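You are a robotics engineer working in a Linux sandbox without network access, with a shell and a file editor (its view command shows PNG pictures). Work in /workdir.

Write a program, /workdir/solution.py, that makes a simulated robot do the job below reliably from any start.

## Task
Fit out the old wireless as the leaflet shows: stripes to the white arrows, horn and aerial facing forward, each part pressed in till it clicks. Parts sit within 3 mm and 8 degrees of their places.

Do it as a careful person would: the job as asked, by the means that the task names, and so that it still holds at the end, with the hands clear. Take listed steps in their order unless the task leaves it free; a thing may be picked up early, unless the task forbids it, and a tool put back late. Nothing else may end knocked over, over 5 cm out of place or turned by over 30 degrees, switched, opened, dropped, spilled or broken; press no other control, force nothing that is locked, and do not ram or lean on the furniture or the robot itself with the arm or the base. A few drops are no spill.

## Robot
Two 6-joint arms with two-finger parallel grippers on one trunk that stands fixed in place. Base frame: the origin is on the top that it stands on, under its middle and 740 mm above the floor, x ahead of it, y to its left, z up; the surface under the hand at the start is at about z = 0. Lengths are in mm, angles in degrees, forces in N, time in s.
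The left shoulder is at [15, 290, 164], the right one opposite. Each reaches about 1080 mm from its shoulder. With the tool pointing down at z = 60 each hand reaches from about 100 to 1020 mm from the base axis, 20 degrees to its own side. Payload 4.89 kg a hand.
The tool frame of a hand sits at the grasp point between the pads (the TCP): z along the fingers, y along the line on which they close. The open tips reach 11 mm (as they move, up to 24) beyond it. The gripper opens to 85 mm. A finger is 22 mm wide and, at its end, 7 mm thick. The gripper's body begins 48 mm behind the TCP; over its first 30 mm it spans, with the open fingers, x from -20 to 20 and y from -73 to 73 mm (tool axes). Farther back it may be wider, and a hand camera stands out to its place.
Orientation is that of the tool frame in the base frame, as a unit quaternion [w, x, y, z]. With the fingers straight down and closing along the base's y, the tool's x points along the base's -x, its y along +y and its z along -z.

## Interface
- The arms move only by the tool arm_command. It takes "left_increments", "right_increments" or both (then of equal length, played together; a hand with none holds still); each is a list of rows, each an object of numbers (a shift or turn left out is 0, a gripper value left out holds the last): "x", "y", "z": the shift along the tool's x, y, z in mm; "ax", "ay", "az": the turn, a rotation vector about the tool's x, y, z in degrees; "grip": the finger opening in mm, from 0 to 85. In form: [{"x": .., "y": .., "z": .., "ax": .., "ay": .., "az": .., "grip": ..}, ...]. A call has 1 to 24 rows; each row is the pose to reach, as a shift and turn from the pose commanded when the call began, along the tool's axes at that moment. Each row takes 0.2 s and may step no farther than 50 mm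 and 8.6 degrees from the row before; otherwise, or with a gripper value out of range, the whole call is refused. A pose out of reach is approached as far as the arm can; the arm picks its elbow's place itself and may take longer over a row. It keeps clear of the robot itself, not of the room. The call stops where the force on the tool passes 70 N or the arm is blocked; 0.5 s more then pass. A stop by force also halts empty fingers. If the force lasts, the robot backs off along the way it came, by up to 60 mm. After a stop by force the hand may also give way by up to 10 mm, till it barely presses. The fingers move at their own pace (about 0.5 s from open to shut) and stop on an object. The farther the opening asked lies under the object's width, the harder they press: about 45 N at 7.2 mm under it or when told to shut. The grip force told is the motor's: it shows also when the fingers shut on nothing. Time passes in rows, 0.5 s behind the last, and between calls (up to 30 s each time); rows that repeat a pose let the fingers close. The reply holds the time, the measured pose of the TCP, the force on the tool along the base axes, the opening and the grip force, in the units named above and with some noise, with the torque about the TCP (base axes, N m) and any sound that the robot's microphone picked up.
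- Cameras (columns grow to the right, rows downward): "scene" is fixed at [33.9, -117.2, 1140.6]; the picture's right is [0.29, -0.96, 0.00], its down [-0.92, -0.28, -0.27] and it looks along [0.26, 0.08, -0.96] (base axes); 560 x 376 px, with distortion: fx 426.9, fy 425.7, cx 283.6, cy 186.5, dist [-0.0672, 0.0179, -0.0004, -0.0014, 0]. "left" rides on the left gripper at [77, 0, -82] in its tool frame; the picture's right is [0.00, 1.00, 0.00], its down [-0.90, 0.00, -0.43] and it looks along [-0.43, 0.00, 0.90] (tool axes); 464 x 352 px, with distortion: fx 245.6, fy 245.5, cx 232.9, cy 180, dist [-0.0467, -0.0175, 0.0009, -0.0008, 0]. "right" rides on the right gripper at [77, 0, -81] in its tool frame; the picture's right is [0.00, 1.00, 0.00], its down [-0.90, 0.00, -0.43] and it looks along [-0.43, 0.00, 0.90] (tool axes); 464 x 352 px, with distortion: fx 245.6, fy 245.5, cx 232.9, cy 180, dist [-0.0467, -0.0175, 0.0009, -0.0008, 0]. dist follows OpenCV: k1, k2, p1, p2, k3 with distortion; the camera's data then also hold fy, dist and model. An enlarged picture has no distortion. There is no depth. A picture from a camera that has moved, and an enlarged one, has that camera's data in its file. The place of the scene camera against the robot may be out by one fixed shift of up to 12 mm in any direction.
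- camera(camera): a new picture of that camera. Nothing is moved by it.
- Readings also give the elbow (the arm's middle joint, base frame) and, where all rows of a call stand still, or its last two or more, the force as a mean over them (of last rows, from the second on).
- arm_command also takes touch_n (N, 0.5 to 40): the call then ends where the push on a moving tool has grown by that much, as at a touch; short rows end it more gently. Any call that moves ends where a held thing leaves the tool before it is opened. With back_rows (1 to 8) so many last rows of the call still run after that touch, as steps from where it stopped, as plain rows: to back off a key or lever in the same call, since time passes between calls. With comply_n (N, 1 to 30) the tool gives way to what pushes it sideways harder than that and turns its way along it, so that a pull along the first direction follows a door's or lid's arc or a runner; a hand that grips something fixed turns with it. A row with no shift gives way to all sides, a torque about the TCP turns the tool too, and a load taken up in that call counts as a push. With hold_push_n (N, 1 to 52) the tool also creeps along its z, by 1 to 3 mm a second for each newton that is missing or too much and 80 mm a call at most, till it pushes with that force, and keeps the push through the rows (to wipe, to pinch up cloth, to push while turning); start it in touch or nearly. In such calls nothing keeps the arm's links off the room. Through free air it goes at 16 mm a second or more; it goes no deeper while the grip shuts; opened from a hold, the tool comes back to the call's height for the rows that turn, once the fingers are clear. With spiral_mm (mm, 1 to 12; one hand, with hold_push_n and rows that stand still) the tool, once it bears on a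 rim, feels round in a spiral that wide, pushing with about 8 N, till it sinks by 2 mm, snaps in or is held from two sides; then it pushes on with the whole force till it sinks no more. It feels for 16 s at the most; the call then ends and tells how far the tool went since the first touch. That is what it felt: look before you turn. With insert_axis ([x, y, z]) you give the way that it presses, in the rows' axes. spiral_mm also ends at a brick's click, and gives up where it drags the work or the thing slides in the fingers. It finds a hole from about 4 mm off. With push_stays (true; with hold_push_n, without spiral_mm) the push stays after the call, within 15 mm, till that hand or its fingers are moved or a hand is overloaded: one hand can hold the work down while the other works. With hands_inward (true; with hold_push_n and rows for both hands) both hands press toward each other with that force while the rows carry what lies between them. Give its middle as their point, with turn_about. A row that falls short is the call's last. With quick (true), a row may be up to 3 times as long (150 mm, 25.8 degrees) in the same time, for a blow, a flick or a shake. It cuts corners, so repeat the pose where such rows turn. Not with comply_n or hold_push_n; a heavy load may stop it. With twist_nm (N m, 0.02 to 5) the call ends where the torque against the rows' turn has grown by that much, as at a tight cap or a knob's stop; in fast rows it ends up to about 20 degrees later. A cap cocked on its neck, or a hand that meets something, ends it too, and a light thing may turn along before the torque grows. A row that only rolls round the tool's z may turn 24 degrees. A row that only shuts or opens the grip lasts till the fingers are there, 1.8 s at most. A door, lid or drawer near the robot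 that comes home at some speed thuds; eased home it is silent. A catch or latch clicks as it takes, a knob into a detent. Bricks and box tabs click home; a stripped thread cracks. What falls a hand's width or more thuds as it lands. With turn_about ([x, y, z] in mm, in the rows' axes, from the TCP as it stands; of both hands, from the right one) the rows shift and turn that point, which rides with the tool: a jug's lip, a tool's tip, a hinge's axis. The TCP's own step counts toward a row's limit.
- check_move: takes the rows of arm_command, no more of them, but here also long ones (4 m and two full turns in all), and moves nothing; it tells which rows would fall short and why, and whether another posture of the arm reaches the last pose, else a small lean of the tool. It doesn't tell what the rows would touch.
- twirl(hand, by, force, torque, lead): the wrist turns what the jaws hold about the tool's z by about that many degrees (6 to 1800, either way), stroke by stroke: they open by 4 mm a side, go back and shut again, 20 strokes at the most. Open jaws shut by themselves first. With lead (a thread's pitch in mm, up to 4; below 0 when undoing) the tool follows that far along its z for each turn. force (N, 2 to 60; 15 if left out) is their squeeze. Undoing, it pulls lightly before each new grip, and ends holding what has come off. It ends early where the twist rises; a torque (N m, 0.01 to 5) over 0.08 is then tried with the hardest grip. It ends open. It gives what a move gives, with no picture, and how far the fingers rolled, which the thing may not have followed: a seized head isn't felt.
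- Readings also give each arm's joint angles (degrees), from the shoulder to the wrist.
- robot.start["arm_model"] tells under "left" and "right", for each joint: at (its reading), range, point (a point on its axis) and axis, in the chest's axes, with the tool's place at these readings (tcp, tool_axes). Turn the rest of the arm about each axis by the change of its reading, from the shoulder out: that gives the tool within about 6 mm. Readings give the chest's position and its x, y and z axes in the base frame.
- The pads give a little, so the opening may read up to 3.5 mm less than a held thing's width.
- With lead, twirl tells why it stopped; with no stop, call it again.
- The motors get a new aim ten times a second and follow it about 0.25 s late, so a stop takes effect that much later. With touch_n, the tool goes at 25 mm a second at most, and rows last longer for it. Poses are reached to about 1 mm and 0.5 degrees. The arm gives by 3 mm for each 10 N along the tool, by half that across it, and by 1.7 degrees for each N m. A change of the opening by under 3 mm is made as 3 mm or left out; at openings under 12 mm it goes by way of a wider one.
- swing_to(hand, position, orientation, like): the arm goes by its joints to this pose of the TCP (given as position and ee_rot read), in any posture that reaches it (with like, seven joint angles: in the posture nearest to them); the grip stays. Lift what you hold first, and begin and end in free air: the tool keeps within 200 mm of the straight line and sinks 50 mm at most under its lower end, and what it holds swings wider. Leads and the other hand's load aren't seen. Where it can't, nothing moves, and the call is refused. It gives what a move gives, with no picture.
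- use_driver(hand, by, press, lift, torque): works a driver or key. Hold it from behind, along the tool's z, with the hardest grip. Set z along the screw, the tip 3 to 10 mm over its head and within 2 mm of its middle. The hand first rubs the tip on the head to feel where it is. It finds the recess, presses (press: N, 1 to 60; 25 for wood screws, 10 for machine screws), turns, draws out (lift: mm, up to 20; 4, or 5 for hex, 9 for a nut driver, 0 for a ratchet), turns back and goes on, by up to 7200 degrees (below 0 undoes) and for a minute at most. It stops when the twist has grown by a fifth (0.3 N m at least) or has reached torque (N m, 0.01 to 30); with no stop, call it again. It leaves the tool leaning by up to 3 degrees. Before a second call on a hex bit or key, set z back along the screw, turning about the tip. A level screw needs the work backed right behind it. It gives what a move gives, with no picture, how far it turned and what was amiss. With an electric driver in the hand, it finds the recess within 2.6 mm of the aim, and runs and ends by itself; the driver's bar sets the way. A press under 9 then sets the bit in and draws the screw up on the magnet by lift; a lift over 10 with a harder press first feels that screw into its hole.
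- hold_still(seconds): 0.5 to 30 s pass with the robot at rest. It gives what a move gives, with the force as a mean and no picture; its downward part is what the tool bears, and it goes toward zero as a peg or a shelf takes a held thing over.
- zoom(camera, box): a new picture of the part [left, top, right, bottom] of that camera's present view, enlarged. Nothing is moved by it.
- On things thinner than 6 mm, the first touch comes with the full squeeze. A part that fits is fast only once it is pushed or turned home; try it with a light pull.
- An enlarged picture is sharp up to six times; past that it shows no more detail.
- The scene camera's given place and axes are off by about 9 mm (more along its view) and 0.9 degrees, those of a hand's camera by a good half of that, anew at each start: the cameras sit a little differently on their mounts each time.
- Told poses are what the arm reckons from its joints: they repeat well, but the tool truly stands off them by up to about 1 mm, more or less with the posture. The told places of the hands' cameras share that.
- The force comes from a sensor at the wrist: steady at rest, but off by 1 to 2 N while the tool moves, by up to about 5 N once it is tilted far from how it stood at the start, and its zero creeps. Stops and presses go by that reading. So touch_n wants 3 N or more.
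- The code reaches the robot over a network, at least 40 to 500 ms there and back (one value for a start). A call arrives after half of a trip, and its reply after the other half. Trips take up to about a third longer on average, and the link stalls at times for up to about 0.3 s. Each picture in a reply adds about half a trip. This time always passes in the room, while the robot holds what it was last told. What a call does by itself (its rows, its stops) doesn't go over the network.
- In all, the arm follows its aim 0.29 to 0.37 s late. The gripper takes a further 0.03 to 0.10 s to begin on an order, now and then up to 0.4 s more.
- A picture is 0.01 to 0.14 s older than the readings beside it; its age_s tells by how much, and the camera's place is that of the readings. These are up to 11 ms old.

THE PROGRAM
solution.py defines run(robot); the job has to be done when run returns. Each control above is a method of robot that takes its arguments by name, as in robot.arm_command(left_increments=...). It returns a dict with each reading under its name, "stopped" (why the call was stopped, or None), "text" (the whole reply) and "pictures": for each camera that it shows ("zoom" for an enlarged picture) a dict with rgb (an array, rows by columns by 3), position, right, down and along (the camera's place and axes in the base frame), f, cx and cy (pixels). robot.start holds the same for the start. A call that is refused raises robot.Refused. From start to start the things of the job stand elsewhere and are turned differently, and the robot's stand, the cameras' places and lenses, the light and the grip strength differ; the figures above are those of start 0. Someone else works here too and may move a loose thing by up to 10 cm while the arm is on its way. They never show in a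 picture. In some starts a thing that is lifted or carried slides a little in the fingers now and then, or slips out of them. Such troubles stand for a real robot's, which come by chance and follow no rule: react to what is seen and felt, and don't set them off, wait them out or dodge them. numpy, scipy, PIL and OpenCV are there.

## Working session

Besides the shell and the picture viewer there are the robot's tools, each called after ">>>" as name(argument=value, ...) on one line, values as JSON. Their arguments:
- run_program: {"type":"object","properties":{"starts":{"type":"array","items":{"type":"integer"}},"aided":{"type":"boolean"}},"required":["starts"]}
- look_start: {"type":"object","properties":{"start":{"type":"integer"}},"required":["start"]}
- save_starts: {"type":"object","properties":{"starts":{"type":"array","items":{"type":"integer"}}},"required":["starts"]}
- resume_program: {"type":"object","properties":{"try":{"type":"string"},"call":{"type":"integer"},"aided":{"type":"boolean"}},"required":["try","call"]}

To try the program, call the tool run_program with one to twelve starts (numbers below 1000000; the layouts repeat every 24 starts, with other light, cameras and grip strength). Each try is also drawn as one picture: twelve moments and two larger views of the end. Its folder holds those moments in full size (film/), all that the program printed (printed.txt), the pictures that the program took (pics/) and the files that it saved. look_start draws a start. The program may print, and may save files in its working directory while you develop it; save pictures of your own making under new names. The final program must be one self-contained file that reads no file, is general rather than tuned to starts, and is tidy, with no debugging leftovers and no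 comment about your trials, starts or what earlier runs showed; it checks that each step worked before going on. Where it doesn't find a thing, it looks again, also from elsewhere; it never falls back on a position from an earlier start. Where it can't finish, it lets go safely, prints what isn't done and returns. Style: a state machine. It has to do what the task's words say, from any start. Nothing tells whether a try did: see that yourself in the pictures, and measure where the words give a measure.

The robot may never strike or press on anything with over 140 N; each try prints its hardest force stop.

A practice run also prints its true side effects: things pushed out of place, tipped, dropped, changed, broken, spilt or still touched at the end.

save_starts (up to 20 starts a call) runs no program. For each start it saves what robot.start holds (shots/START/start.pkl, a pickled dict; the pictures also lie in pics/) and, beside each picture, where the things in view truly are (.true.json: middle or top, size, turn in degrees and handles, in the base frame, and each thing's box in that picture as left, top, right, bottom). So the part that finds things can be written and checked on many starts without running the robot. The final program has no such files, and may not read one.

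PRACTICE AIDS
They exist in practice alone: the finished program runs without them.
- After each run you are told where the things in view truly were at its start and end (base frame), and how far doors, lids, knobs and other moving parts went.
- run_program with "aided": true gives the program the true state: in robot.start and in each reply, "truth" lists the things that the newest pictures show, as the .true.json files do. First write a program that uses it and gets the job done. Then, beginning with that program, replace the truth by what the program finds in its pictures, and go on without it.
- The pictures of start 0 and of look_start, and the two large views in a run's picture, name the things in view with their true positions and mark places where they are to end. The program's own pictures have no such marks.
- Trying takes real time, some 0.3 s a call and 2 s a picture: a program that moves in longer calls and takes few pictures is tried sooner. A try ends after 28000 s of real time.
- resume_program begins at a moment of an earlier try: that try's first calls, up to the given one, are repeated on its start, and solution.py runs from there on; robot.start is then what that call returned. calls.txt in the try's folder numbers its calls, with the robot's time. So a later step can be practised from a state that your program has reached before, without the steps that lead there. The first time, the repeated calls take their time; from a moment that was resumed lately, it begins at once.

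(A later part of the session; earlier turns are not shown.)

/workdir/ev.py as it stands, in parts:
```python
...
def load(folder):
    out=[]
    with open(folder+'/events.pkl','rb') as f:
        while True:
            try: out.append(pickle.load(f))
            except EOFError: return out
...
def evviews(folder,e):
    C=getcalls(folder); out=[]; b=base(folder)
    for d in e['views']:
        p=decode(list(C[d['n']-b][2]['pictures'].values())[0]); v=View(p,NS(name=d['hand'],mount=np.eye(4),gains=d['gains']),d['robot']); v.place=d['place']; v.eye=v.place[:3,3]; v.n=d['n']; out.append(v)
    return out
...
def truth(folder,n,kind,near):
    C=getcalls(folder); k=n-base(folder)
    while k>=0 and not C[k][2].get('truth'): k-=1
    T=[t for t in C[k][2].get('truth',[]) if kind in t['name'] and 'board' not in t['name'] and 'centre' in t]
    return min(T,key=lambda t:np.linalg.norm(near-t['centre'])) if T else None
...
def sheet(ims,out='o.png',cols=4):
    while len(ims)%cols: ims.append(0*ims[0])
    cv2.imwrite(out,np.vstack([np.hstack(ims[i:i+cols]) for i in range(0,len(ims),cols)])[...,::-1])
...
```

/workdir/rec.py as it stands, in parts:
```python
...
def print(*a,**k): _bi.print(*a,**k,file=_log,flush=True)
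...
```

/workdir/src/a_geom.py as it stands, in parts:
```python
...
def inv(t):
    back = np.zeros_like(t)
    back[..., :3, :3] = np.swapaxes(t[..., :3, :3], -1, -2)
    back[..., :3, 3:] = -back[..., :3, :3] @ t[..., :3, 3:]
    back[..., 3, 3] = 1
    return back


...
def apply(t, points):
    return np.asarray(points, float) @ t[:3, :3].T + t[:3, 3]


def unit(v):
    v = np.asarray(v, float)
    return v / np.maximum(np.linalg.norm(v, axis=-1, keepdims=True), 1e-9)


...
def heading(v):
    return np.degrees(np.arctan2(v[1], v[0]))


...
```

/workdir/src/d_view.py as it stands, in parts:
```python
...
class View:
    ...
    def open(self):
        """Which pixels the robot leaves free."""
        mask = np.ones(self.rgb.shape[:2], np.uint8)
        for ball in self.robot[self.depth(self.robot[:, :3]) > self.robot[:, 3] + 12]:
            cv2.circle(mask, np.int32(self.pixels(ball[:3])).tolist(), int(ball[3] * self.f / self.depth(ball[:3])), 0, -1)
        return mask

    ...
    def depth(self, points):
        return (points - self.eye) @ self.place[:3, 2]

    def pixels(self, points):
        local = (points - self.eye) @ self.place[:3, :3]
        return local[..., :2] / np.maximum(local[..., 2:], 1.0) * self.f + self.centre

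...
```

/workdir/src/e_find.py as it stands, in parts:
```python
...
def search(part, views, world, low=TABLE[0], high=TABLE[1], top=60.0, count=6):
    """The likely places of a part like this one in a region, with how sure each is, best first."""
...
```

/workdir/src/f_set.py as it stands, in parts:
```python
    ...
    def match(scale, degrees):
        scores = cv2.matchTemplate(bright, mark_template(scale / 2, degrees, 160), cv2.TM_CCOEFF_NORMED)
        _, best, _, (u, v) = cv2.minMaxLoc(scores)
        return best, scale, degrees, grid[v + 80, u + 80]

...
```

>>> run_program(starts=[24,26,27,28,31,33,34,35], aided=true)

```text
start 24: the program ran to its end; ended at 1548 s after 615 calls; force stops 0; side effects: none; picture: runs/018_start24/film.png
truly, at the start (base frame, mm): wireless set middle [353.0, 71.0, 47.0], turned 81.0 degrees; radio valve middle [478.0, 288.0, 22.0], turned 59.0 degrees; radio valve middle [388.0, 437.0, 27.0], turned -26.0 degrees; radio valve middle [232.0, 433.0, 27.0], turned 101.0 degrees; output valve middle [302.0, 401.0, 27.0], turned -39.0 degrees; plug-in coil middle [395.0, -142.0, 20.0], turned 22.0 degrees; plug-in coil middle [330.0, -325.0, 55.0], turned -90.0 degrees; plug-in coil middle [330.0, -175.0, 58.0], turned -90.0 degrees; small knob middle [290.0, -236.0, 23.0], turned -3.0 degrees; large tuning knob middle [181.0, -324.0, 20.0], turned 120.0 degrees; small knob middle [218.0, -160.0, 23.0], turned -106.0 degrees; loudspeaker horn middle [345.0, 306.0, 34.0], turned -89.0 degrees; frame aerial middle [430.0, -250.0, 110.0], turned -70.0 degrees; leaflet middle [596.0, -266.0, 133.0], turned -88.0 degrees; blue t-shirt middle [602.0, 96.0, 32.0], its own corners (two of the hem,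 then the upper outer ends) [[681.0, 100.0, 1.0], [609.0, 92.0, 1.0], [553.0, 194.0, 1.0], [657.0, 19.0, 1.0]], the middle of its top edge [518.0, 118.0, 5.0], 20% lying open; coil board middle [330.0, -250.0, 18.0], turned -90.0 degrees
truly, at the end (base frame, mm): wireless set middle [353.0, 71.0, 47.0], turned 81.0 degrees; radio valve middle [283.0, 4.0, 109.0], turned 81.0 degrees; radio valve middle [300.0, 106.0, 109.0], turned 80.0 degrees; radio valve middle [291.0, 55.0, 109.0], turned 80.0 degrees; output valve middle [308.0, 157.0, 109.0], turned 81.0 degrees; plug-in coil middle [338.0, -18.0, 97.0], turned -98.0 degrees; plug-in coil middle [353.0, 71.0, 101.0], turned 81.0 degrees; plug-in coil middle [367.0, 160.0, 105.0], turned -99.0 degrees; small knob middle [394.0, -37.0, 83.0], turned 80.0 degrees; large tuning knob middle [410.0, 62.0, 83.0], turned 81.0 degrees; small knob middle [426.0, 160.0, 83.0], turned 80.0 degrees; loudspeaker horn middle [261.0, -54.0, 159.0], turned 80.0 degrees; frame aerial middle [318.0, 217.0, 168.0], turned 81.0 degrees
MB 442 cpu 220 sim 1547.7 calls 615 setbacks [0, 0, 0, 0, 1, 0, 0, 0, 0, 0, 0, 2] fitted 12

start 26: the program ran to its end; ended at 1471 s after 614 calls; force stops 0; side effects: none; picture: runs/018_start26/film.png
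truly, at the start (base frame, mm): wireless set middle [318.0, 63.0, 47.0], turned -89.0 degrees; radio valve middle [296.0, 455.0, 27.0], turned -163.0 degrees; radio valve middle [402.0, 451.0, 27.0], turned -29.0 degrees; radio valve middle [506.0, 322.0, 21.0], turned -46.0 degrees; output valve middle [503.0, 445.0, 16.0], turned 1.0 degrees; plug-in coil middle [330.0, -250.0, 51.0], turned -90.0 degrees; plug-in coil middle [330.0, -325.0, 55.0], turned -90.0 degrees; plug-in coil middle [330.0, -175.0, 58.0], turned -90.0 degrees; small knob middle [389.0, -147.0, 23.0], turned -155.0 degrees; large tuning knob middle [180.0, -279.0, 19.0], turned 158.0 degrees; small knob middle [201.0, -185.0, 23.0], turned 34.0 degrees; loudspeaker horn middle [275.0, 370.0, 51.0], turned -160.0 degrees; frame aerial middle [430.0, -250.0, 110.0], turned -70.0 degrees; blue t-shirt middle [602.0, 96.0, 32.0], its own corners (two of the hem, then the upper outer ends) [[681.0, 100.0, 1.0], [609.0, 92.0, 1.0], [553.0, 194.0, 1.0], [657.0, 19.0, 1.0]], the middle of its top edge [518.0, 118.0, 5.0], 20% lying open; leaflet middle [590.0, -266.0, 133.0], turned -89.0 degrees; coil board middle [330.0, -250.0, 18.0], turned -90.0 degrees
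truly, at the end (base frame, mm): wireless set middle [318.0, 63.0, 47.0], turned -89.0 degrees; radio valve middle [375.0, 90.0, 109.0], turned -88.0 degrees; radio valve middle [374.0, 142.0, 109.0], turned -88.0 degrees; radio valve middle [376.0, 38.0, 109.0], turned -89.0 degrees; output valve middle [378.0, -14.0, 109.0], turned -88.0 degrees; plug-in coil middle [315.0, 153.0, 97.0], turned 91.0 degrees; plug-in coil middle [318.0, 63.0, 101.0], turned 90.0 degrees; plug-in coil middle [320.0, -27.0, 105.0], turned 90.0 degrees; small knob middle [262.0, -39.0, 83.0], turned -90.0 degrees; large tuning knob middle [260.0, 61.0, 83.0], turned -88.0 degrees; small knob middle [257.0, 161.0, 83.0], turned -90.0 degrees; loudspeaker horn middle [384.0, 203.0, 159.0], turned -87.0 degrees; frame aerial middle [379.0, -74.0, 168.0], turned -89.0 degrees
MB 389 cpu 184 sim 1470.8 calls 614 setbacks [0, 0, 0, 1, 0, 0, 0, 0, 0, 1, 0, 0] fitted 12

start 27: the program ran to its end; ended at 1435 s after 628 calls; force stops 0; side effects: none; picture: runs/018_start27/film.png
truly, at the start (base frame, mm): wireless set middle [297.0, 58.0, 47.0], turned 10.0 degrees; radio valve middle [419.0, 253.0, 23.0], turned 144.0 degrees; radio valve middle [332.0, 317.0, 28.0], turned -10.0 degrees; radio valve middle [445.0, 416.0, 63.0], turned -82.0 degrees; output valve middle [260.0, 461.0, 27.0], turned -146.0 degrees; plug-in coil middle [288.0, -215.0, 20.0], turned 170.0 degrees; plug-in coil middle [315.0, -332.0, 55.0], turned -99.0 degrees; plug-in coil middle [338.0, -184.0, 58.0], turned -99.0 degrees; small knob middle [208.0, -215.0, 23.0], turned 175.0 degrees; large tuning knob middle [267.0, -319.0, 23.0], turned 88.0 degrees; small knob middle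 [433.0, -147.0, 18.0], turned 6.0 degrees; loudspeaker horn middle [198.0, 329.0, 51.0], turned -146.0 degrees; frame aerial middle [425.0, -273.0, 110.0], turned -79.0 degrees; blue t-shirt middle [602.0, 96.0, 32.0], its own corners (two of the hem, then the upper outer ends) [[681.0, 100.0, 1.0], [609.0, 92.0, 1.0], [553.0, 194.0, 1.0], [657.0, 19.0, 1.0]], the middle of its top edge [518.0, 118.0, 5.0], 20% lying open; leaflet middle [600.0, -265.0, 133.0], turned -90.0 degrees; valve board middle [344.0, 380.0, 18.0], turned -92.0 degrees
truly, at the end (base frame, mm): wireless set middle [297.0, 58.0, 47.0], turned 10.0 degrees; radio valve middle [261.0, 111.0, 109.0], turned 11.0 degrees; radio valve middle [313.0, 120.0, 109.0], turned 13.0 degrees; radio valve middle [210.0, 101.0, 109.0], turned 10.0 degrees; output valve middle [364.0, 129.0, 109.0], turned 9.0 degrees; plug-in coil middle [209.0, 42.0, 97.0], turned 10.0 degrees; plug-in coil middle [297.0, 58.0, 101.0], turned 10.0 degrees; plug-in coil middle [386.0, 74.0, 105.0], turned 10.0 degrees; small knob middle [406.0, 19.0, 83.0], turned 11.0 degrees; large tuning knob middle [308.0, 1.0, 83.0], turned 11.0 degrees; small knob middle [209.0, -17.0, 83.0], turned 13.0 degrees; loudspeaker horn middle [149.0, 102.0, 159.0], turned 8.0 degrees; frame aerial middle [423.0, 140.0, 168.0], turned 10.0 degrees
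MB 426 cpu 193 sim 1435.1 calls 628 setbacks [0, 0, 0, 1, 2, 0, 0, 0, 0, 0, 0, 0] fitted 12

start 28: the program ran to its end; ended at 1776 s after 684 calls; force stops 0; side effects: none; picture: runs/018_start28/film.png
truly, at the start (base frame, mm): wireless set middle [268.0, 85.0, 47.0], turned 166.0 degrees; radio valve middle [575.0, 338.0, 16.0], turned -47.0 degrees; radio valve middle [228.0, 446.0, 27.0], turned 168.0 degrees; radio valve middle [300.0, 425.0, 27.0], turned -53.0 degrees; output valve middle [446.0, 462.0, 27.0], turned 57.0 degrees; plug-in coil middle [445.0, -128.0, 20.0], turned 79.0 degrees; plug-in coil middle [337.0, -316.0, 55.0], turned -90.0 degrees; plug-in coil middle [336.0, -166.0, 58.0], turned -90.0 degrees; small knob middle [388.0, -104.0, 11.0], turned -39.0 degrees; large tuning knob middle [188.0, -326.0, 20.0], turned -80.0 degrees; small knob middle [263.0, -292.0, 23.0], turned -66.0 degrees; frame aerial middle [436.0, -240.0, 110.0], turned -70.0 degrees; leaflet middle [600.0, -265.0, 133.0], turned -90.0 degrees; coil board middle [336.0, -241.0, 18.0], turned -90.0 degrees; blue t-shirt middle [602.0, 96.0, 32.0], its own corners (two of the hem, then the upper outer ends) [[681.0, 100.0, 1.0], [609.0, 92.0, 1.0], [553.0, 194.0, 1.0], [657.0, 19.0, 1.0]], the middle of its top edge [518.0, 118.0, 5.0], 20% lying open
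truly, at the end (base frame, mm): wireless set middle [267.0, 84.0, 47.0], turned 166.0 degrees; radio valve middle [228.0, 34.0, 109.0], turned 166.0 degrees; radio valve middle [278.0, 22.0, 109.0], turned 166.0 degrees; radio valve middle [329.0, 9.0, 109.0], turned 167.0 degrees; output valve middle [177.0, 47.0, 109.0], turned 167.0 degrees; plug-in coil middle [354.0, 62.0, 97.0], turned -15.0 degrees; plug-in coil middle [267.0, 84.0, 101.0], turned -13.0 degrees; plug-in coil middle [180.0, 106.0, 105.0], turned 166.0 degrees; small knob middle [184.0, 165.0, 83.0], turned 167.0 degrees; large tuning knob middle [281.0, 141.0, 83.0], turned 165.0 degrees; small knob middle [378.0, 116.0, 83.0], turned 168.0 degrees; loudspeaker horn middle [384.0, -17.0, 159.0], turned 168.0 degrees; frame aerial middle [119.0, 62.0, 168.0], turned 167.0 degrees
MB 388 cpu 221 sim 1775.6 calls 684 setbacks [0, 0, 0, 0, 0, 0, 0, 3, 0, 0, 0, 0] fitted 12

start 31: the program ran to its end; ended at 1634 s after 670 calls; force stops 0; side effects: none; picture: runs/018_start31/film.png
truly, at the start (base frame, mm): wireless set middle [266.0, 54.0, 47.0], turned -176.0 degrees; radio valve middle [513.0, 352.0, 16.0], turned -1.0 degrees; radio valve middle [217.0, 418.0, 27.0], turned 124.0 degrees; radio valve middle [436.0, 403.0, 63.0], turned -81.0 degrees; output valve middle [175.0, 332.0, 21.0], turned -95.0 degrees; plug-in coil middle [449.0, -168.0, 20.0], turned 10.0 degrees; plug-in coil middle [330.0, -325.0, 55.0], turned -90.0 degrees; plug-in coil middle [330.0, -175.0, 58.0], turned -90.0 degrees; small knob middle [200.0, -182.0, 23.0], turned -171.0 degrees; large tuning knob middle [180.0, -331.0, 19.0], turned 107.0 degrees; small knob middle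 [321.0, -95.0, 11.0], turned -38.0 degrees; loudspeaker horn middle [253.0, 310.0, 101.0], turned -131.0 degrees; frame aerial middle [430.0, -250.0, 110.0], turned -70.0 degrees; leaflet middle [604.0, -250.0, 133.0], turned -89.0 degrees; blue t-shirt middle [602.0, 95.0, 32.0], its own corners (two of the hem, then the upper outer ends) [[681.0, 100.0, 1.0], [609.0, 91.0, 1.0], [553.0, 194.0, 1.0], [657.0, 19.0, 1.0]], the middle of its top edge [518.0, 118.0, 5.0], 20% lying open; coil board middle [330.0, -250.0, 18.0], turned -90.0 degrees
truly, at the end (base frame, mm): wireless set middle [266.0, 54.0, 47.0], turned -176.0 degrees; radio valve middle [348.0, 2.0, 109.0], turned -175.0 degrees; radio valve middle [296.0, -2.0, 109.0], turned -177.0 degrees; radio valve middle [244.0, -6.0, 109.0], turned -176.0 degrees; output valve middle [193.0, -9.0, 109.0], turned -176.0 degrees; plug-in coil middle [356.0, 60.0, 97.0], turned 3.0 degrees; plug-in coil middle [266.0, 54.0, 101.0], turned 4.0 degrees; plug-in coil middle [177.0, 48.0, 105.0], turned -174.0 degrees; small knob middle [362.0, 119.0, 83.0], turned -175.0 degrees; large tuning knob middle [262.0, 112.0, 83.0], turned -176.0 degrees; small knob middle [163.0, 105.0, 83.0], turned -176.0 degrees; loudspeaker horn middle [409.0, -6.0, 159.0], turned -175.0 degrees; frame aerial middle [133.0, -13.0, 168.0], turned 3.0 degrees
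MB 424 cpu 202 sim 1634.0 calls 670 setbacks [0, 0, 1, 0, 0, 0, 0, 0, 0, 0, 0, 0] fitted 12

start 33: the program ran to its end; ended at 1651 s after 726 calls; force stops 0; side effects: none; picture: runs/018_start33/film.png
truly, at the start (base frame, mm): wireless set middle [274.0, 57.0, 47.0], turned -6.0 degrees; radio valve middle [378.0, 378.0, 41.0], turned -90.0 degrees; radio valve middle [309.0, 451.0, 27.0], turned -85.0 degrees; radio valve middle [245.0, 448.0, 27.0], turned -81.0 degrees; output valve middle [413.0, 437.0, 28.0], turned -10.0 degrees; plug-in coil middle [416.0, -149.0, 20.0], turned -161.0 degrees; plug-in coil middle [330.0, -325.0, 55.0], turned -90.0 degrees; plug-in coil middle [330.0, -175.0, 58.0], turned -90.0 degrees; small knob middle [207.0, -191.0, 23.0], turned 174.0 degrees; large tuning knob middle [270.0, -329.0, 23.0], turned -64.0 degrees; small knob middle [276.0, -226.0, 23.0], turned 45.0 degrees; loudspeaker horn middle [261.0, 326.0, 101.0], turned -134.0 degrees; frame aerial middle [430.0, -250.0, 110.0], turned -70.0 degrees; leaflet middle [592.0, -246.0, 133.0], turned -89.0 degrees; blue t-shirt middle [602.0, 96.0, 32.0], its own corners (two of the hem, then the upper outer ends) [[681.0, 100.0, 1.0], [609.0, 92.0, 1.0], [553.0, 194.0, 1.0], [657.0, 19.0, 1.0]], the middle of its top edge [518.0, 118.0, 5.0], 20% lying open; coil board middle [330.0, -250.0, 18.0], turned -90.0 degrees
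truly, at the end (base frame, mm): wireless set middle [274.0, 57.0, 47.0], turned -6.0 degrees; radio valve middle [306.0, 112.0, 109.0], turned -7.0 degrees; radio valve middle [254.0, 117.0, 109.0], turned -7.0 degrees; radio valve middle [202.0, 123.0, 109.0], turned -4.0 degrees; output valve middle [358.0, 106.0, 109.0], turned -7.0 degrees; plug-in coil middle [184.0, 67.0, 97.0], turned 174.0 degrees; plug-in coil middle [274.0, 57.0, 101.0], turned -8.0 degrees; plug-in coil middle [363.0, 47.0, 105.0], turned -8.0 degrees; small knob middle [367.0, -12.0, 83.0], turned -5.0 degrees; large tuning knob middle [267.0, -1.0, 83.0], turned -7.0 degrees; small knob middle [168.0, 10.0, 83.0], turned -5.0 degrees; loudspeaker horn middle [143.0, 142.0, 159.0], turned -2.0 degrees; frame aerial middle [417.0, 99.0, 168.0], turned -7.0 degrees
MB 424 cpu 255 sim 1651.2 calls 726 setbacks [1, 0, 0, 0, 0, 0, 0, 0, 0, 0, 0, 0] fitted 12

start 34: the program ran to its end; ended at 1626 s after 725 calls; force stops 0; side effects: none; picture: runs/018_start34/film.png
truly, at the start (base frame, mm): wireless set middle [324.0, 60.0, 47.0], turned -93.0 degrees; radio valve middle [397.0, 312.0, 28.0], turned -29.0 degrees; radio valve middle [388.0, 457.0, 28.0], turned 147.0 degrees; radio valve middle [296.0, 245.0, 16.0], turned 87.0 degrees; output valve middle [534.0, 283.0, 16.0], turned 137.0 degrees; plug-in coil middle [330.0, -250.0, 51.0], turned -90.0 degrees; plug-in coil middle [330.0, -325.0, 55.0], turned -90.0 degrees; plug-in coil middle [330.0, -175.0, 58.0], turned -90.0 degrees; small knob middle [217.0, -164.0, 23.0], turned 63.0 degrees; large tuning knob middle [262.0, -374.0, 20.0], turned -11.0 degrees; small knob middle [277.0, -262.0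, 23.0], turned -51.0 degrees; loudspeaker horn middle [258.0, 448.0, 51.0], turned 169.0 degrees; frame aerial middle [430.0, -250.0, 110.0], turned -70.0 degrees; leaflet middle [598.0, -223.0, 133.0], turned -91.0 degrees; blue t-shirt middle [602.0, 96.0, 32.0], its own corners (two of the hem, then the upper outer ends) [[681.0, 100.0, 1.0], [609.0, 92.0, 1.0], [553.0, 194.0, 1.0], [657.0, 19.0, 1.0]], the middle of its top edge [518.0, 118.0, 5.0], 20% lying open; coil board middle [330.0, -250.0, 18.0], turned -90.0 degrees
truly, at the end (base frame, mm): wireless set middle [322.0, 60.0, 47.0], turned -93.0 degrees; radio valve middle [382.0, 82.0, 109.0], turned -94.0 degrees; radio valve middle [385.0, 134.0, 109.0], turned -93.0 degrees; radio valve middle [379.0, 30.0, 109.0], turned -93.0 degrees; output valve middle [376.0, -22.0, 109.0], turned -94.0 degrees; plug-in coil middle [328.0, 150.0, 97.0], turned 86.0 degrees; plug-in coil middle [322.0, 60.0, 101.0], turned 87.0 degrees; plug-in coil middle [317.0, -30.0, 105.0], turned 87.0 degrees; small knob middle [259.0, -37.0, 83.0], turned -92.0 degrees; large tuning knob middle [265.0, 63.0, 83.0], turned -93.0 degrees; small knob middle [270.0, 163.0, 83.0], turned -94.0 degrees; loudspeaker horn middle [400.0, 194.0, 159.0], turned -92.0 degrees; frame aerial middle [372.0, -81.0, 168.0], turned -93.0 degrees
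MB 424 cpu 211 sim 1625.5 calls 725 setbacks [0, 0, 3, 1, 0, 0, 0, 0, 0, 0, 0, 0] fitted 12

start 35: the program ran to its end; ended at 1507 s after 649 calls; force stops 0; side effects: none; picture: runs/018_start35/film.png
truly, at the start (base frame, mm): wireless set middle [283.0, 20.0, 47.0], turned 3.0 degrees; radio valve middle [499.0, 348.0, 15.0], turned -15.0 degrees; radio valve middle [355.0, 370.0, 63.0], turned -110.0 degrees; radio valve middle [295.0, 299.0, 27.0], turned 123.0 degrees; output valve middle [536.0, 218.0, 16.0], turned 150.0 degrees; plug-in coil middle [278.0, -359.0, 20.0], turned -50.0 degrees; plug-in coil middle [330.0, -375.0, 55.0], turned -90.0 degrees; plug-in coil middle [330.0, -225.0, 58.0], turned -90.0 degrees; small knob middle [273.0, -198.0, 23.0], turned 46.0 degrees; large tuning knob middle [197.0, -362.0, 23.0], turned 157.0 degrees; small knob middle [240.0, -300.0, 23.0], turned -90.0 degrees; loudspeaker horn middle [236.0, 381.0, 51.0], turned 8.0 degrees; frame aerial middle [430.0, -300.0, 110.0], turned -70.0 degrees; leaflet middle [605.0, -333.0, 133.0], turned -90.0 degrees; coil board middle [330.0, -300.0, 18.0], turned -90.0 degrees; blue t-shirt middle [602.0, 46.0, 32.0], its own corners (two of the hem, then the upper outer ends) [[681.0, 50.0, 1.0], [609.0, 42.0, 1.0], [553.0, 144.0, 1.0], [657.0, -31.0, 1.0]], the middle of its top edge [518.0, 68.0, 5.0], 20% lying open
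truly, at the end (base frame, mm): wireless set middle [281.0, 20.0, 47.0], turned 3.0 degrees; radio valve middle [253.0, 77.0, 109.0], turned 2.0 degrees; radio valve middle [305.0, 79.0, 109.0], turned 2.0 degrees; radio valve middle [201.0, 74.0, 109.0], turned 3.0 degrees; output valve middle [357.0, 81.0, 109.0], turned 3.0 degrees; plug-in coil middle [191.0, 16.0, 97.0], turned 2.0 degrees; plug-in coil middle [281.0, 20.0, 101.0], turned 2.0 degrees; plug-in coil middle [371.0, 24.0, 105.0], turned 2.0 degrees; small knob middle [384.0, -33.0, 83.0], turned 2.0 degrees; large tuning knob middle [284.0, -38.0, 83.0], turned 3.0 degrees; small knob middle [184.0, -43.0, 83.0], turned 3.0 degrees; loudspeaker horn middle [140.0, 83.0, 159.0], turned 2.0 degrees; frame aerial middle [416.0, 84.0, 168.0], turned -178.0 degrees
MB 423 cpu 195 sim 1507.2 calls 649 setbacks [0, 1, 0, 0, 0, 0, 0, 0, 0, 0, 0, 0] fitted 12
```

```bash
cd /workdir; export OMP_NUM_THREADS=1 OPENBLAS_NUM_THREADS=1; cat > t53.py <<'E'
from ev import *
ims=[]
for s in (24,31,35,33):
    f=f'runs/018_start{s}'
    for e in load(f):
        if e['part']=='aerial' and e['name'] in('study','track'):
            for v in evviews(f,e):
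                d=apply(inv(e['after']),v.eye)-(0,0,110)
                if abs(unit(d)[1])>0.45:
                    t=truth(f,e['n'],'aerial',apply(e['after'],(0,0,94))); flip=abs((heading(e['after'][:3,0])-t['yaw']+180)%360-180)>90
                    side='front' if (d[1]<0)!=flip else 'back'
                    P=apply(e['after'],(0,0,105)); R=int(100*v.f/v.depth(P)); im=cv2.resize(cv2.getRectSubPix(v.rgb,(2*R,2*R),tuple(map(float,v.pixels(P)))),(400,400),interpolation=cv2.INTER_CUBIC)
                    cv2.putText(im,f"{s} {e['n']} {side}",(3,18),0,.7,(255,255,0),2); ims.append((side,im))
print([s for s,_ in ims])
F=[i for s,i in ims if s=='front'][:4]; B=[i for s,i in ims if s=='back'][:4]
while len(F)<4: F.append(0*ims[0][1])
sheet(F+B,'o.png',4)
E
python t53.py; ls runs/018_start31/ runs/018_start31/film; ls *.png | head -40
```

```text
['back', 'back', 'front', 'front', 'back', 'back', 'front', 'front']
runs/018_start31/:
calls.pkl
calls.txt
events.pkl
film
film.png
log.txt
pics
printed.txt
solution.py
states.pkl

runs/018_start31/film:
00_0s.png
01_39s.png
02_94s.png
03_152s.png
04_257s.png
05_367s.png
06_573s.png
07_793s.png
08_988s.png
09_1154s.png
10_1430s.png
11_1634s.png
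o.png
```

View /workdir/o.png

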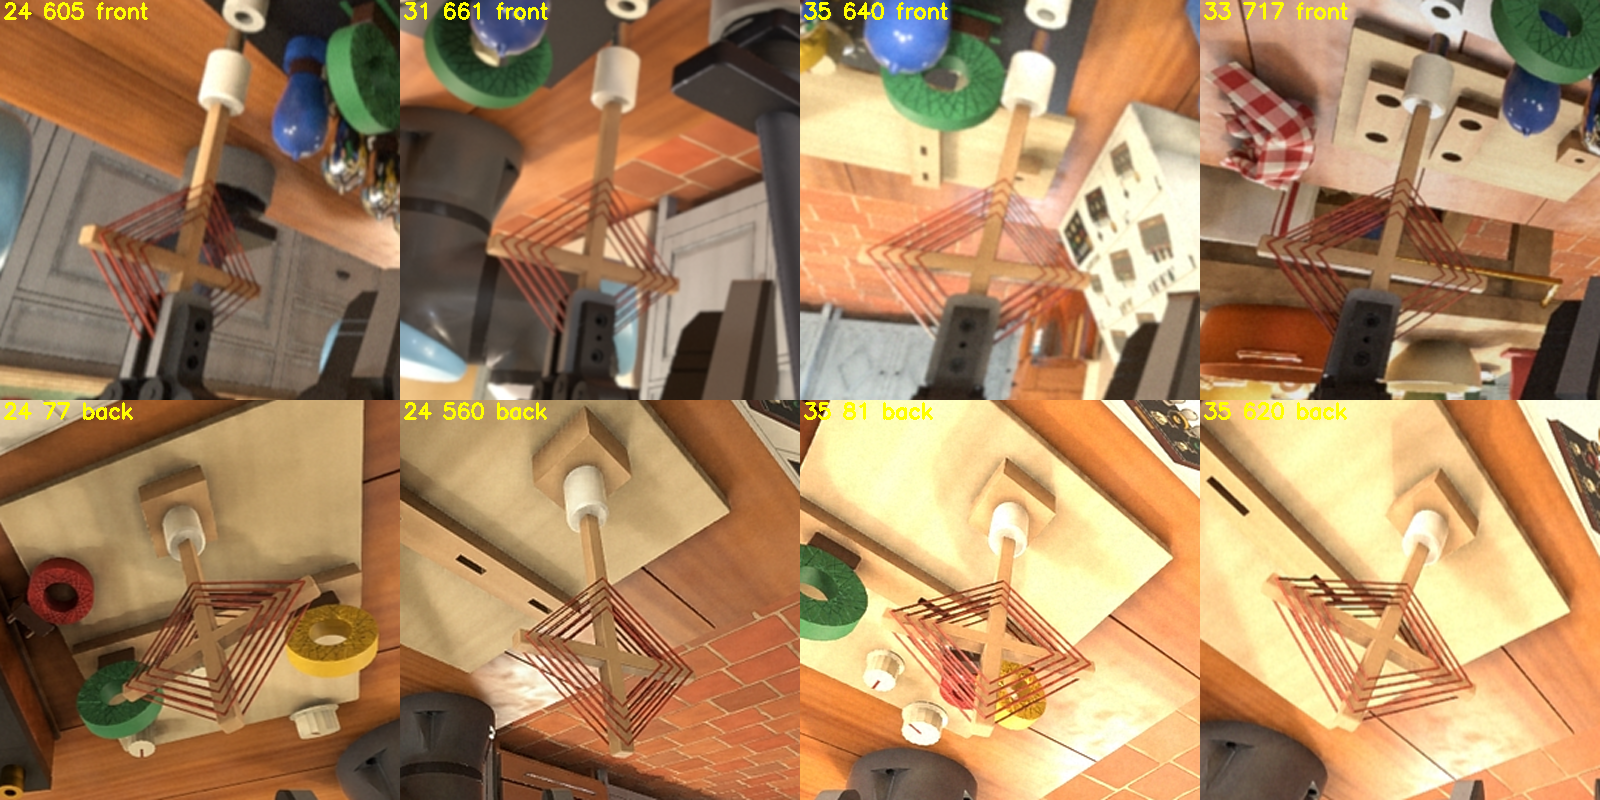

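View /workdir/runs/018_start31/film.png

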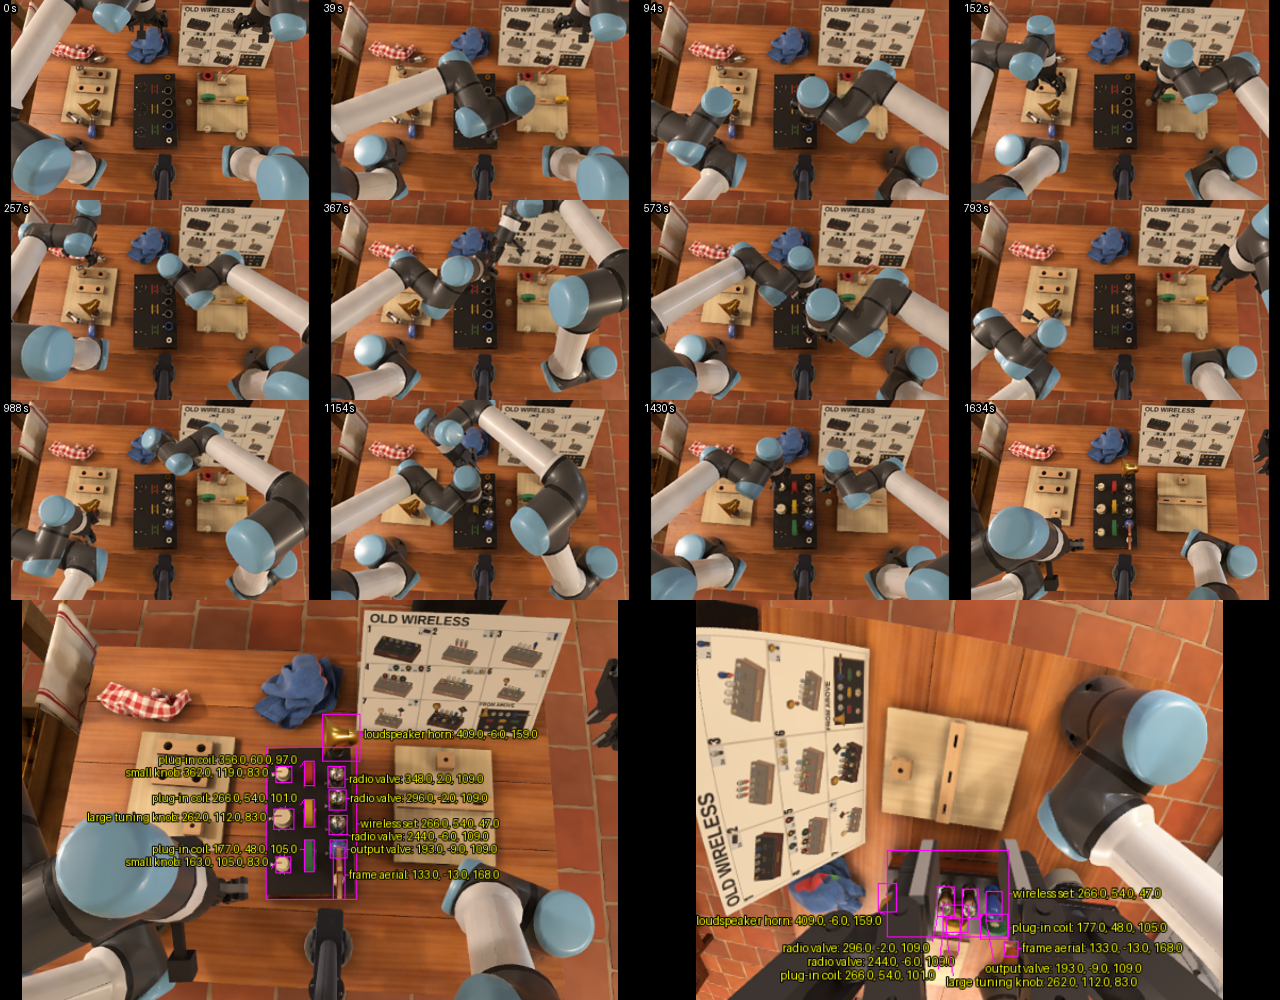

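```bash
cd /workdir; cat > sb.py <<'E'
import sys,glob,re
n=int(sys.argv[2]) if len(sys.argv)>2 else 6
for f in sorted(glob.glob(f'runs/{sys.argv[1]}*/log.txt')):
    L=[l.rstrip() for l in open(f) if not re.search('RECOVER|REVIEW',l)]; L=[l for i,l in enumerate(L) if i==0 or l!=L[i-1]]; last=-1
    print('==',f[5:-8])
    for i,l in enumerate(L):
        if re.match('[a-zA-Z]',l) and 'fitted out' not in l:
            k=2 if 'pushed clear' in l else n
            for x in L[max(i-k,last+1):i+1]: print(x[:150])
            last=i
E
python sb.py 018 8
```

```text
== 018_start24
[285 732s] PUSH
   [289] last look d[-0.3  0.   0.2] r[ 0.1 -0.1 -0.2] err[-0.5 -0.3  0.1] tilt 90/91 yaw 22/22
red coil: it had to be pushed clear first
[547 1352s] PRESS
     [549] stop:  touch [[1.3, -1.4, 1.8]]
   [549] height 2.4 off [-0.5 -0.9] w 24.4
     [551] heard: snap
   [555] check q0.77 d[-0.7 -1.5  0.3] r[-0.8  0.2 -1. ] err[ 1.2  1.  -0.8] tilt 0/0 yaw 81/80
[555 1370s] EXAMINE aerial
   [560] study aerial q0.50 at [ 429. -250.  110.] err[-0.5  0.4  0.3] tilt 0/0 yaw 110/-70
[560 1384s] PICK right site 0 depth 10 cost 0.7 lean 0 open 23 w 41.6
aerial: it is no longer where it was
[569 1422s] EXAMINE aerial
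   [574] study aerial q0.57 at [ 430. -249.  112.] err[-0.2  1.1  1.7] tilt 0/0 yaw 110/-70
[574 1432s] PICK right site 0 depth 13 cost 2.3 lean 24 open 23 w 23.5
aerial: there is no free way
== 018_start26
[243 629s] PUSH
   [250] last look d[-0.3  0.   0.1] r[-0.  -0.3  0. ] err[-0.2 -0.5 -0.7] tilt 85/86 yaw 170/1
output valve: it had to be pushed clear first
     [471] stop:  touch [[1.1, 0.4, 0.6]]
   [471] height 0.2 off [0.3 0.1] w 25.2
     [473] heard: snap
   [477] check q0.64 d[-0.1  0.3  0.2] r[-0.4  0.  -0.7] err[ 0.1 -0.2  0.6] tilt 0/0 yaw -89/-90
[477 1149s] EXAMINE small knob
   [481] study small knob q0.61 at [ 389. -147.   23.] err[ 0.1 -0.3  0.3] tilt 0/0 yaw -155/-155
[481 1159s] PICK left site 4 depth 17 cost 2.7 lean 8 open 38 w 31.2
   [484] last look d[ 0.  -0.3 -0.1] r[-0.1 -0.   0.1] err[-0.  -0.1  0.2] tilt 0/0 yaw -155/-155
small knob: the fingers did not get hold of it
== 018_start27
[241 619s] PICK right site 0 depth 16 cost 3.1 lean 48 open 48 w 41.2
   [244] last look d[ 0.3  0.  -0.4] r[-0.  0. -0.] err[-2.2  0.1  0.1] tilt 85/86 yaw -123/-145
   [249] track 1v q0.76 doubt 15 d[-0.7  0.8 -0.3] r[-0.2  0.5 -0.1] err[-1.6 -0.1 -1.6] tilt 85/86 yaw -123/-147
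[249 637s] CARRY right site 0 depth 17 cost 1.2 lean 37 open 40 w 34.4
   [251] set True [ 0.1 -0.4 -0.3] -0.04
   [253] set True [-0.2  0.  -0.1] 0.23
   [257] track 2v q0.78 doubt 180 d[ 0.  -0.2  0.5] r[-0.1 -0.2 -1.1] err[-1.7  1.  -0.1] tilt 0/0 yaw 9/-47
   [261] track 3v q0.80 doubt 180 d[ 0.  -0.1  0.1] r[-0.  -0.   0.2] err[-1.7  0.9  0. ] tilt 0/0 yaw 9/-47
output valve: it cannot be made out in the hand
[294 730s] PUSH
   [297] last look d[ 0.  -0.2  0. ] r[-0.3 -0.  -0.4] err[0.2 1.3 0.1] tilt 89/91 yaw 171/170
red coil: it had to be pushed clear first
[382 910s] PUSH
   [387] last look d[ 0.2  0.1 -0.5] r[ 0.2  0.1 -0.9] err[-0.4  0.5 -0. ] tilt 89/91 yaw 170/170
red coil: it had to be pushed clear first
== 018_start28
[430 1112s] PUSH
   [434] last look d[0.4 1.2 0.4] r[ 0.1  0.1 -0.1] err[0.4 0.5 0.4] tilt 27/27 yaw -80/-80
large knob: it had to be pushed clear first
[514 1315s] PUSH
   [519] last look d[0.5 1.1 0.6] r[ 0.2  0.2 -0.3] err[ 0.4 -0.1  1.1] tilt 25/25 yaw -80/-80
large knob: it had to be pushed clear first
[532 1364s] EXAMINE large knob
   [537] study large knob q0.68 at [ 188. -360.   20.] err[1.  0.1 0.6] tilt 26/26 yaw -88/-88
[537 1375s] PICK left site 0 depth 17 cost 10.2 lean 13 open 48 w 0.0
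   [541] last look d[0.1 0.3 0. ] r[-0.   0.1 -0.3] err[ 1.3 -0.   0.7] tilt 26/26 yaw -88/-88
   [547] track 1v q0.52  d[ 0.1  0.2 -0.1] r[-1.3 -0.   0.4] err[ 1.8 -0.5  1. ] tilt 24/25 yaw -88/-85
[547 1398s] LAY_DOWN
large knob: it had to be laid down to be taken anew
== 018_start31
[247 646s] PICK left site 0 depth 5 cost 0.6 lean 7 open 48 w 40.7
   [251] last look d[ 0.  -0.2  0.2] r[-0.  -0.1 -0. ] err[ 0.   0.  -0.4] tilt 0/0 yaw -82/-81
   [256] track 1v q0.48 doubt 15 d[ 0.  -0.4  0.2] r[ 0.2  0.2 -0. ] err[-0.2 -0.3  0.6] tilt 0/1 yaw -82/-81
[256 668s] CARRY left site 0 depth 6 cost 0.8 lean 8 open 40 w 34.3
   [259] set True [0.2 0.4 0.1] -0.1
   [261] set True [-0.3 -0.4 -0.1] 0.0
   [265] track 2v q0.54 doubt 15 d[-0.3  0.8 -0.3] r[ 0.5  0.8 -0.2] err[ 0.1  0.3 -0.4] tilt 1/1 yaw -176/-176
   [271] track 3v q0.55 doubt 15 d[ 0.1  0.2 -0.1] r[-0.2 -0.3 -0.7] err[ 0.   0.2 -0.6] tilt 1/1 yaw -177/-176
radio valve: it cannot be made out in the hand
== 018_start33
   [128] stripe doubt 180 views 5 elev -12
[128 340s] HAND_OVER left site 0 depth 10 cost 1.5 lean 0 open 46 w 34.4
   [134] track 2v q0.46 doubt 180 d[-1.7 -0.2  0.6] r[ 0.7 -0.9 -0.3] err[-2.5 -0.8 -0.9] tilt 57/57 yaw 8/-36
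   [140] track 1v q0.52 doubt 180 d[-0.4 -0.6  0.1] r[-0.5  0.9 -0. ] err[-1.5 -0.7  0.1] tilt 57/57 yaw 8/-36
[140 363s] SCRUTINISE
   [149] track 2v q0.62 doubt 180 d[-0.3  1.5 -1.2] r[-0.2 -0.2  0. ] err[-0.5  0.2 -1.2] tilt 70/70 yaw 37/7
   [151] stripe doubt 0 views 3 elev 16
[151 382s] LAY_DOWN
radio valve: it had to be laid down to be taken anew
== 018_start34
[203 489s] PUSH
   [207] last look d[-1.2  0.5 -0.2] r[-1.3 -1.6  0. ] err[0.1 0.4 0.7] tilt 83/86 yaw 80/87
radio valve: it had to be pushed clear first
[234 568s] PUSH
   [239] last look d[0.1 0.6 0.1] r[-1.6  0.  -0. ] err[ 1.2 -0.4 -0.2] tilt 85/86 yaw 89/86
radio valve: it had to be pushed clear first
[287 697s] HAND_OVER left site 0 depth 5 cost 0.5 lean 8 open 46 w 25.5
   [293] track 2v q0.48 doubt 180 d[ 0.4 -1.5 -0.4] r[ 3.3  2.2 -0.1] err[ 0.3 -0.  -0. ] tilt 44/44 yaw 167/-152
   [299] track 1v q0.47 doubt 180 d[-0.1  0.4  0.2] r[ 0.1 -0.1  0.1] err[-0.4 -0.2 -0. ] tilt 44/44 yaw 167/-152
[299 722s] SCRUTINISE
   [305] track 2v q0.57 doubt 180 d[-0.3  0.3 -0.7] r[-0.3 -0.2 -0.2] err[ 0.3  0.2 -0.6] tilt 56/56 yaw 31/60
   [307] stripe doubt 0 views 3 elev 42
[307 736s] LAY_DOWN
     [311] stop:  touch [[-3.0, -1.5, 2.4]]
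radio valve: it had to be laid down to be taken anew
[399 947s] HAND_OVER left site 0 depth 5 cost 0.4 lean 0 open 46 w 25.5
   [405] track 2v q0.69 doubt 0 d[0.2 0.9 0.4] r[-1.   0.   0.2] err[ 0.1 -0.6  0.3] tilt 64/64 yaw 10/-108
   [411] track 1v q0.62 doubt 15 d[-0.2  0.3 -0.5] r[ 0.3 -0.2 -0.1] err[-1.  -0.2 -0.2] tilt 64/64 yaw 10/-108
[411 976s] CARRY left site 0 depth 5 cost 0.7 lean 0 open 40 w 34.5
   [414] set True [-0.2  0.  -0.5] 0.05
   [416] set True [-0.   0.1  0.1] 0.02
   [421] track 2v q0.78 doubt 15 d[ 0.8  0.5 -1. ] r[-0.6  0.5  0. ] err[ 0.9 -0.3 -0.9] tilt 1/0 yaw -93/163
   [425] track 3v q0.80 doubt 15 d[-0.4 -0.2  0.4] r[ 0.3 -0.6 -0.2] err[ 0.7  0.  -0.5] tilt 0/0 yaw -93/163
output valve: it cannot be made out in the hand
== 018_start35
[174 438s] HAND_OVER right site 0 depth 10 cost 0.5 lean 7 open 46 w 25.9
   [181] track 2v q0.53 doubt 0 d[ 0.5 -0.4 -0.3] r[-0.1  0.1 -1.3] err[ 0.3 -0.5 -0.1] tilt 48/49 yaw -107/-107
   [187] track 1v q0.48 doubt 15 d[-0.1 -0.6  0.5] r[-0.6  0.1  0. ] err[ 0.  -0.8  0.5] tilt 49/49 yaw -107/-107
[187 467s] CARRY right site 0 depth 11 cost 0.7 lean 7 open 40 w 34.4
   [191] set True [ 0.3 -0.3  0.1] 0.01
   [193] set True [-0.3 -0.2  0.2] 0.02
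   [198] track 2v q0.52 doubt 15 d[-0.8  0.1  0.2] r[ 0.7 -0.1  0.1] err[-0.4 -0.   0.8] tilt 1/1 yaw 3/4
   [201] track 3v q0.54 doubt 15 d[-0. -0. -0.] r[-0.1  0.1 -0. ] err[-0.6 -0.   0.8] tilt 1/1 yaw 3/4
radio valve: it cannot be made out in the hand
```

```bash
cd /workdir; export OMP_NUM_THREADS=1 OPENBLAS_NUM_THREADS=1; python cl.py 018_start26 484 492 | cut -c1-250; grep -A22 "^\[555" runs/018_start24/log.txt | cut -c1-150; python cl.py 018_start24 560 590 | cut -c1-200
```

```text
484 zoom left 
485 l 4  {'touch_n': 8} t1166 [392.0, -139.1, 83.7] yaw-20.2 lean7.7 F [0.8, 0.3, 0.0] w 37.9 0.0  
486 l 10  {'touch_n': 7} t1170 [389.5, -145.5, 42.8] yaw-20.2 lean8.1 F [1.2, 0.8, 0.1] w 37.9 0.0  
487 l 1 {'grip': 11.280000000000001} {} t1171 [389.6, -145.5, 42.7] yaw-20.2 lean8.1 F [1.2, 0.7, 0.0] w 11.3 0.1  
488 l 1 {'grip': 38.28} {} t1172 [389.6, -145.5, 42.7] yaw-20.2 lean8.1 F [1.2, 0.7, 0.0] w 37.9 0.0  
489 l 11  {'touch_n': 20} t1176 [392.0, -138.3, 96.9] yaw-20.2 lean8.1 F [1.2, 0.5, -0.8] w 37.9 0.2  
490 hold_still t1177 
491 l 13  {} t1181 [321.3, -212.9, 272.4] yaw29.7 lean0.4 F [1.2, 0.5, -0.7] w 37.9 0.1  
492 hold_still t1182 
[555 1370s] EXAMINE aerial
   [560] study aerial q0.50 at [ 429. -250.  110.] err[-0.5  0.4  0.3] tilt 0/0 yaw 110/-70
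[560 1384s] PICK right site 0 depth 10 cost 0.7 lean 0 open 23 w 41.6
aerial: it is no longer where it was
[568 1420s] RECOVER 
[569 1422s] EXAMINE aerial
   [574] study aerial q0.57 at [ 430. -249.  112.] err[-0.2  1.1  1.7] tilt 0/0 yaw 110/-70
[574 1432s] PICK right site 0 depth 13 cost 2.3 lean 24 open 23 w 23.5
aerial: there is no free way
[580 1453s] RECOVER 
[582 1457s] EXAMINE aerial
   [586] study aerial q0.55 at [ 430. -249.  109.] err[ 0.2  0.7 -0.8] tilt 0/0 yaw 110/-70
[586 1468s] PICK right site 0 depth 10 cost 0.7 lean 0 open 23 w 23.5
   [589] last look d[ 0.   0.3 -0.4] r[-0.  -0.  -0.1] err[-0.1  0.6 -1.3] tilt 0/0 yaw 110/-70
   [594] track 1v q0.41  d[ 0.8 -0.8 -0.3] r[-0.6 -1.1 -0. ] err[-0.9  1.2 -1.7] tilt 1/0 yaw 110/-70
[594 1498s] CARRY right site 0 depth 10 cost 0.5 lean 1 open 15 w 8.0
   [598] set True [ 0.2 -0.4  0.1] 0.29
   [600] set True [-0.4 -0.2 -0.1] -0.01
   [605] track 2v q0.42  d[0.5 0.2 0.2] r[-0.   1.4 -0.3] err[-1.2 -1.  -1. ] tilt 1/1 yaw -99/81
[605 1521s] PRESS 
   [607] height -0.5 off [0.6 0.1] w 8.0
   [607] height -0.5 off [0.6 0.1] w 8.0
   [607] height -0.5 off [0.6 0.1] w 8.0
560 zoom right 
561 r 1 {'grip': 23.0} {} t1400 [442.4, -152.4, 261.3] yaw-50.2 lean40.1 F [0.5, 1.8, -0.5] w 23.5 0.1  
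562 r 24  {} t1406 [448.9, -211.2, 297.7] yaw105.6 lean9.6 F [-0.4, 0.5, 0.0] w 23.5 0.1  
563 r 15  {} t1410 [429.7, -250.1, 244.8] yaw-159.8 lean0.0 F [-0.8, -0.7, 0.3] w 23.5 0.1  
564 l 16  {} t1415 [168.9, 180.0, 486.1] yaw-65.0 lean0.0 F [0.9, 0.2, 0.4] w 28.8 0.1  
565 r 3  {} t1416 [430.0, -249.1, 244.7] yaw-159.3 lean0.0 F [-0.9, -0.8, -0.6] w 23.5 0.1  
566 r 3  {} t1418 [429.6, -250.0, 244.7] yaw-159.8 lean0.0 F [-1.4, 0.2, -0.1] w 23.5 0.1  
567 r 3  {} t1420 [429.2, -248.7, 244.6] yaw-159.3 lean0.0 F [-1.4, -1.2, -0.2] w 23.5 0.1  
568 zoom right 
569 hold_still t1422 
570 r 4  {} t1424 [376.4, -241.8, 271.3] yaw-170.2 lean0.3 F [-0.6, -0.1, -0.6] w 23.5 0.0  
571 zoom right 
572 r 24  {} t1431 [444.1, -208.1, 271.0] yaw16.8 lean19.4 F [-1.8, -0.2, 0.6] w 23.5 0.1  
573 r 3  {} t1432 [446.6, -205.9, 270.6] yaw10.1 lean20.2 F [-1.5, 0.6, -1.4] w 23.5 0.0  
574 zoom right 
575 r 1 {'grip': 23.0} {} t1439 [446.6, -205.9, 270.7] yaw10.1 lean20.2 F [-1.2, 0.7, -1.7] w 23.5 0.0  
576 r 24  {} t1446 [498.4, -408.4, 317.9] yaw155.2 lean5.5 F [-1.0, -1.7, -0.6] w 23.5 0.0  
577 r 9  {} t1448 [433.6, -271.2, 195.3] yaw-157.4 lean22.1 F [0.5, -1.3, -0.7] w 23.5 0.0  
578 r 3  {} t1450 [433.1, -272.1, 195.2] yaw-157.5 lean22.1 F [0.1, -0.8, -0.6] w 23.5 0.0  
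579 r 3  {} t1452 [432.6, -270.8, 196.0] yaw-157.5 lean22.1 F [-0.5, -0.8, -0.5] w 23.5 0.1  
580 r 3  {} t1453 [432.5, -271.6, 195.0] yaw-156.9 lean22.4 F [0.3, -0.8, -0.2] w 23.5 0.1  
581 hold_still t1455 
582 r 7  {'touch_n': 40} t1457 [432.7, -271.8, 229.9] yaw-156.9 lean22.5 F [-0.4, -1.3, -0.8] w 23.5 0.1  
583 r 13  {} t1461 [396.4, -290.7, 271.8] yaw-110.1 lean0.3 F [-1.4, -0.1, -0.8] w 23.5 0.2  
584 zoom right 
585 r 24  {} t1468 [407.1, -178.1, 273.6] yaw89.9 lean20.0 F [-1.3, -1.0, -1.0] w 23.5 0.0  
586 zoom right 
587 r 1 {'grip': 23.0} {} t1484 [407.0, -178.1, 273.5] yaw90.0 lean20.0 F [-1.4, -1.2, -0.6] w 23.5 0.1  
588 r 12  {} t1488 [430.2, -249.0, 250.8] yaw20.2 lean0.3 F [-0.7, -0.4, -0.9] w 23.5 0.0  
589 zoom right 
590 r 4  {'touch_n': 8} t1491 [430.0, -250.2, 236.8] yaw20.2 lean0.5 F [-0.1, -0.5, 0.2] w 23.5 0.0  
```

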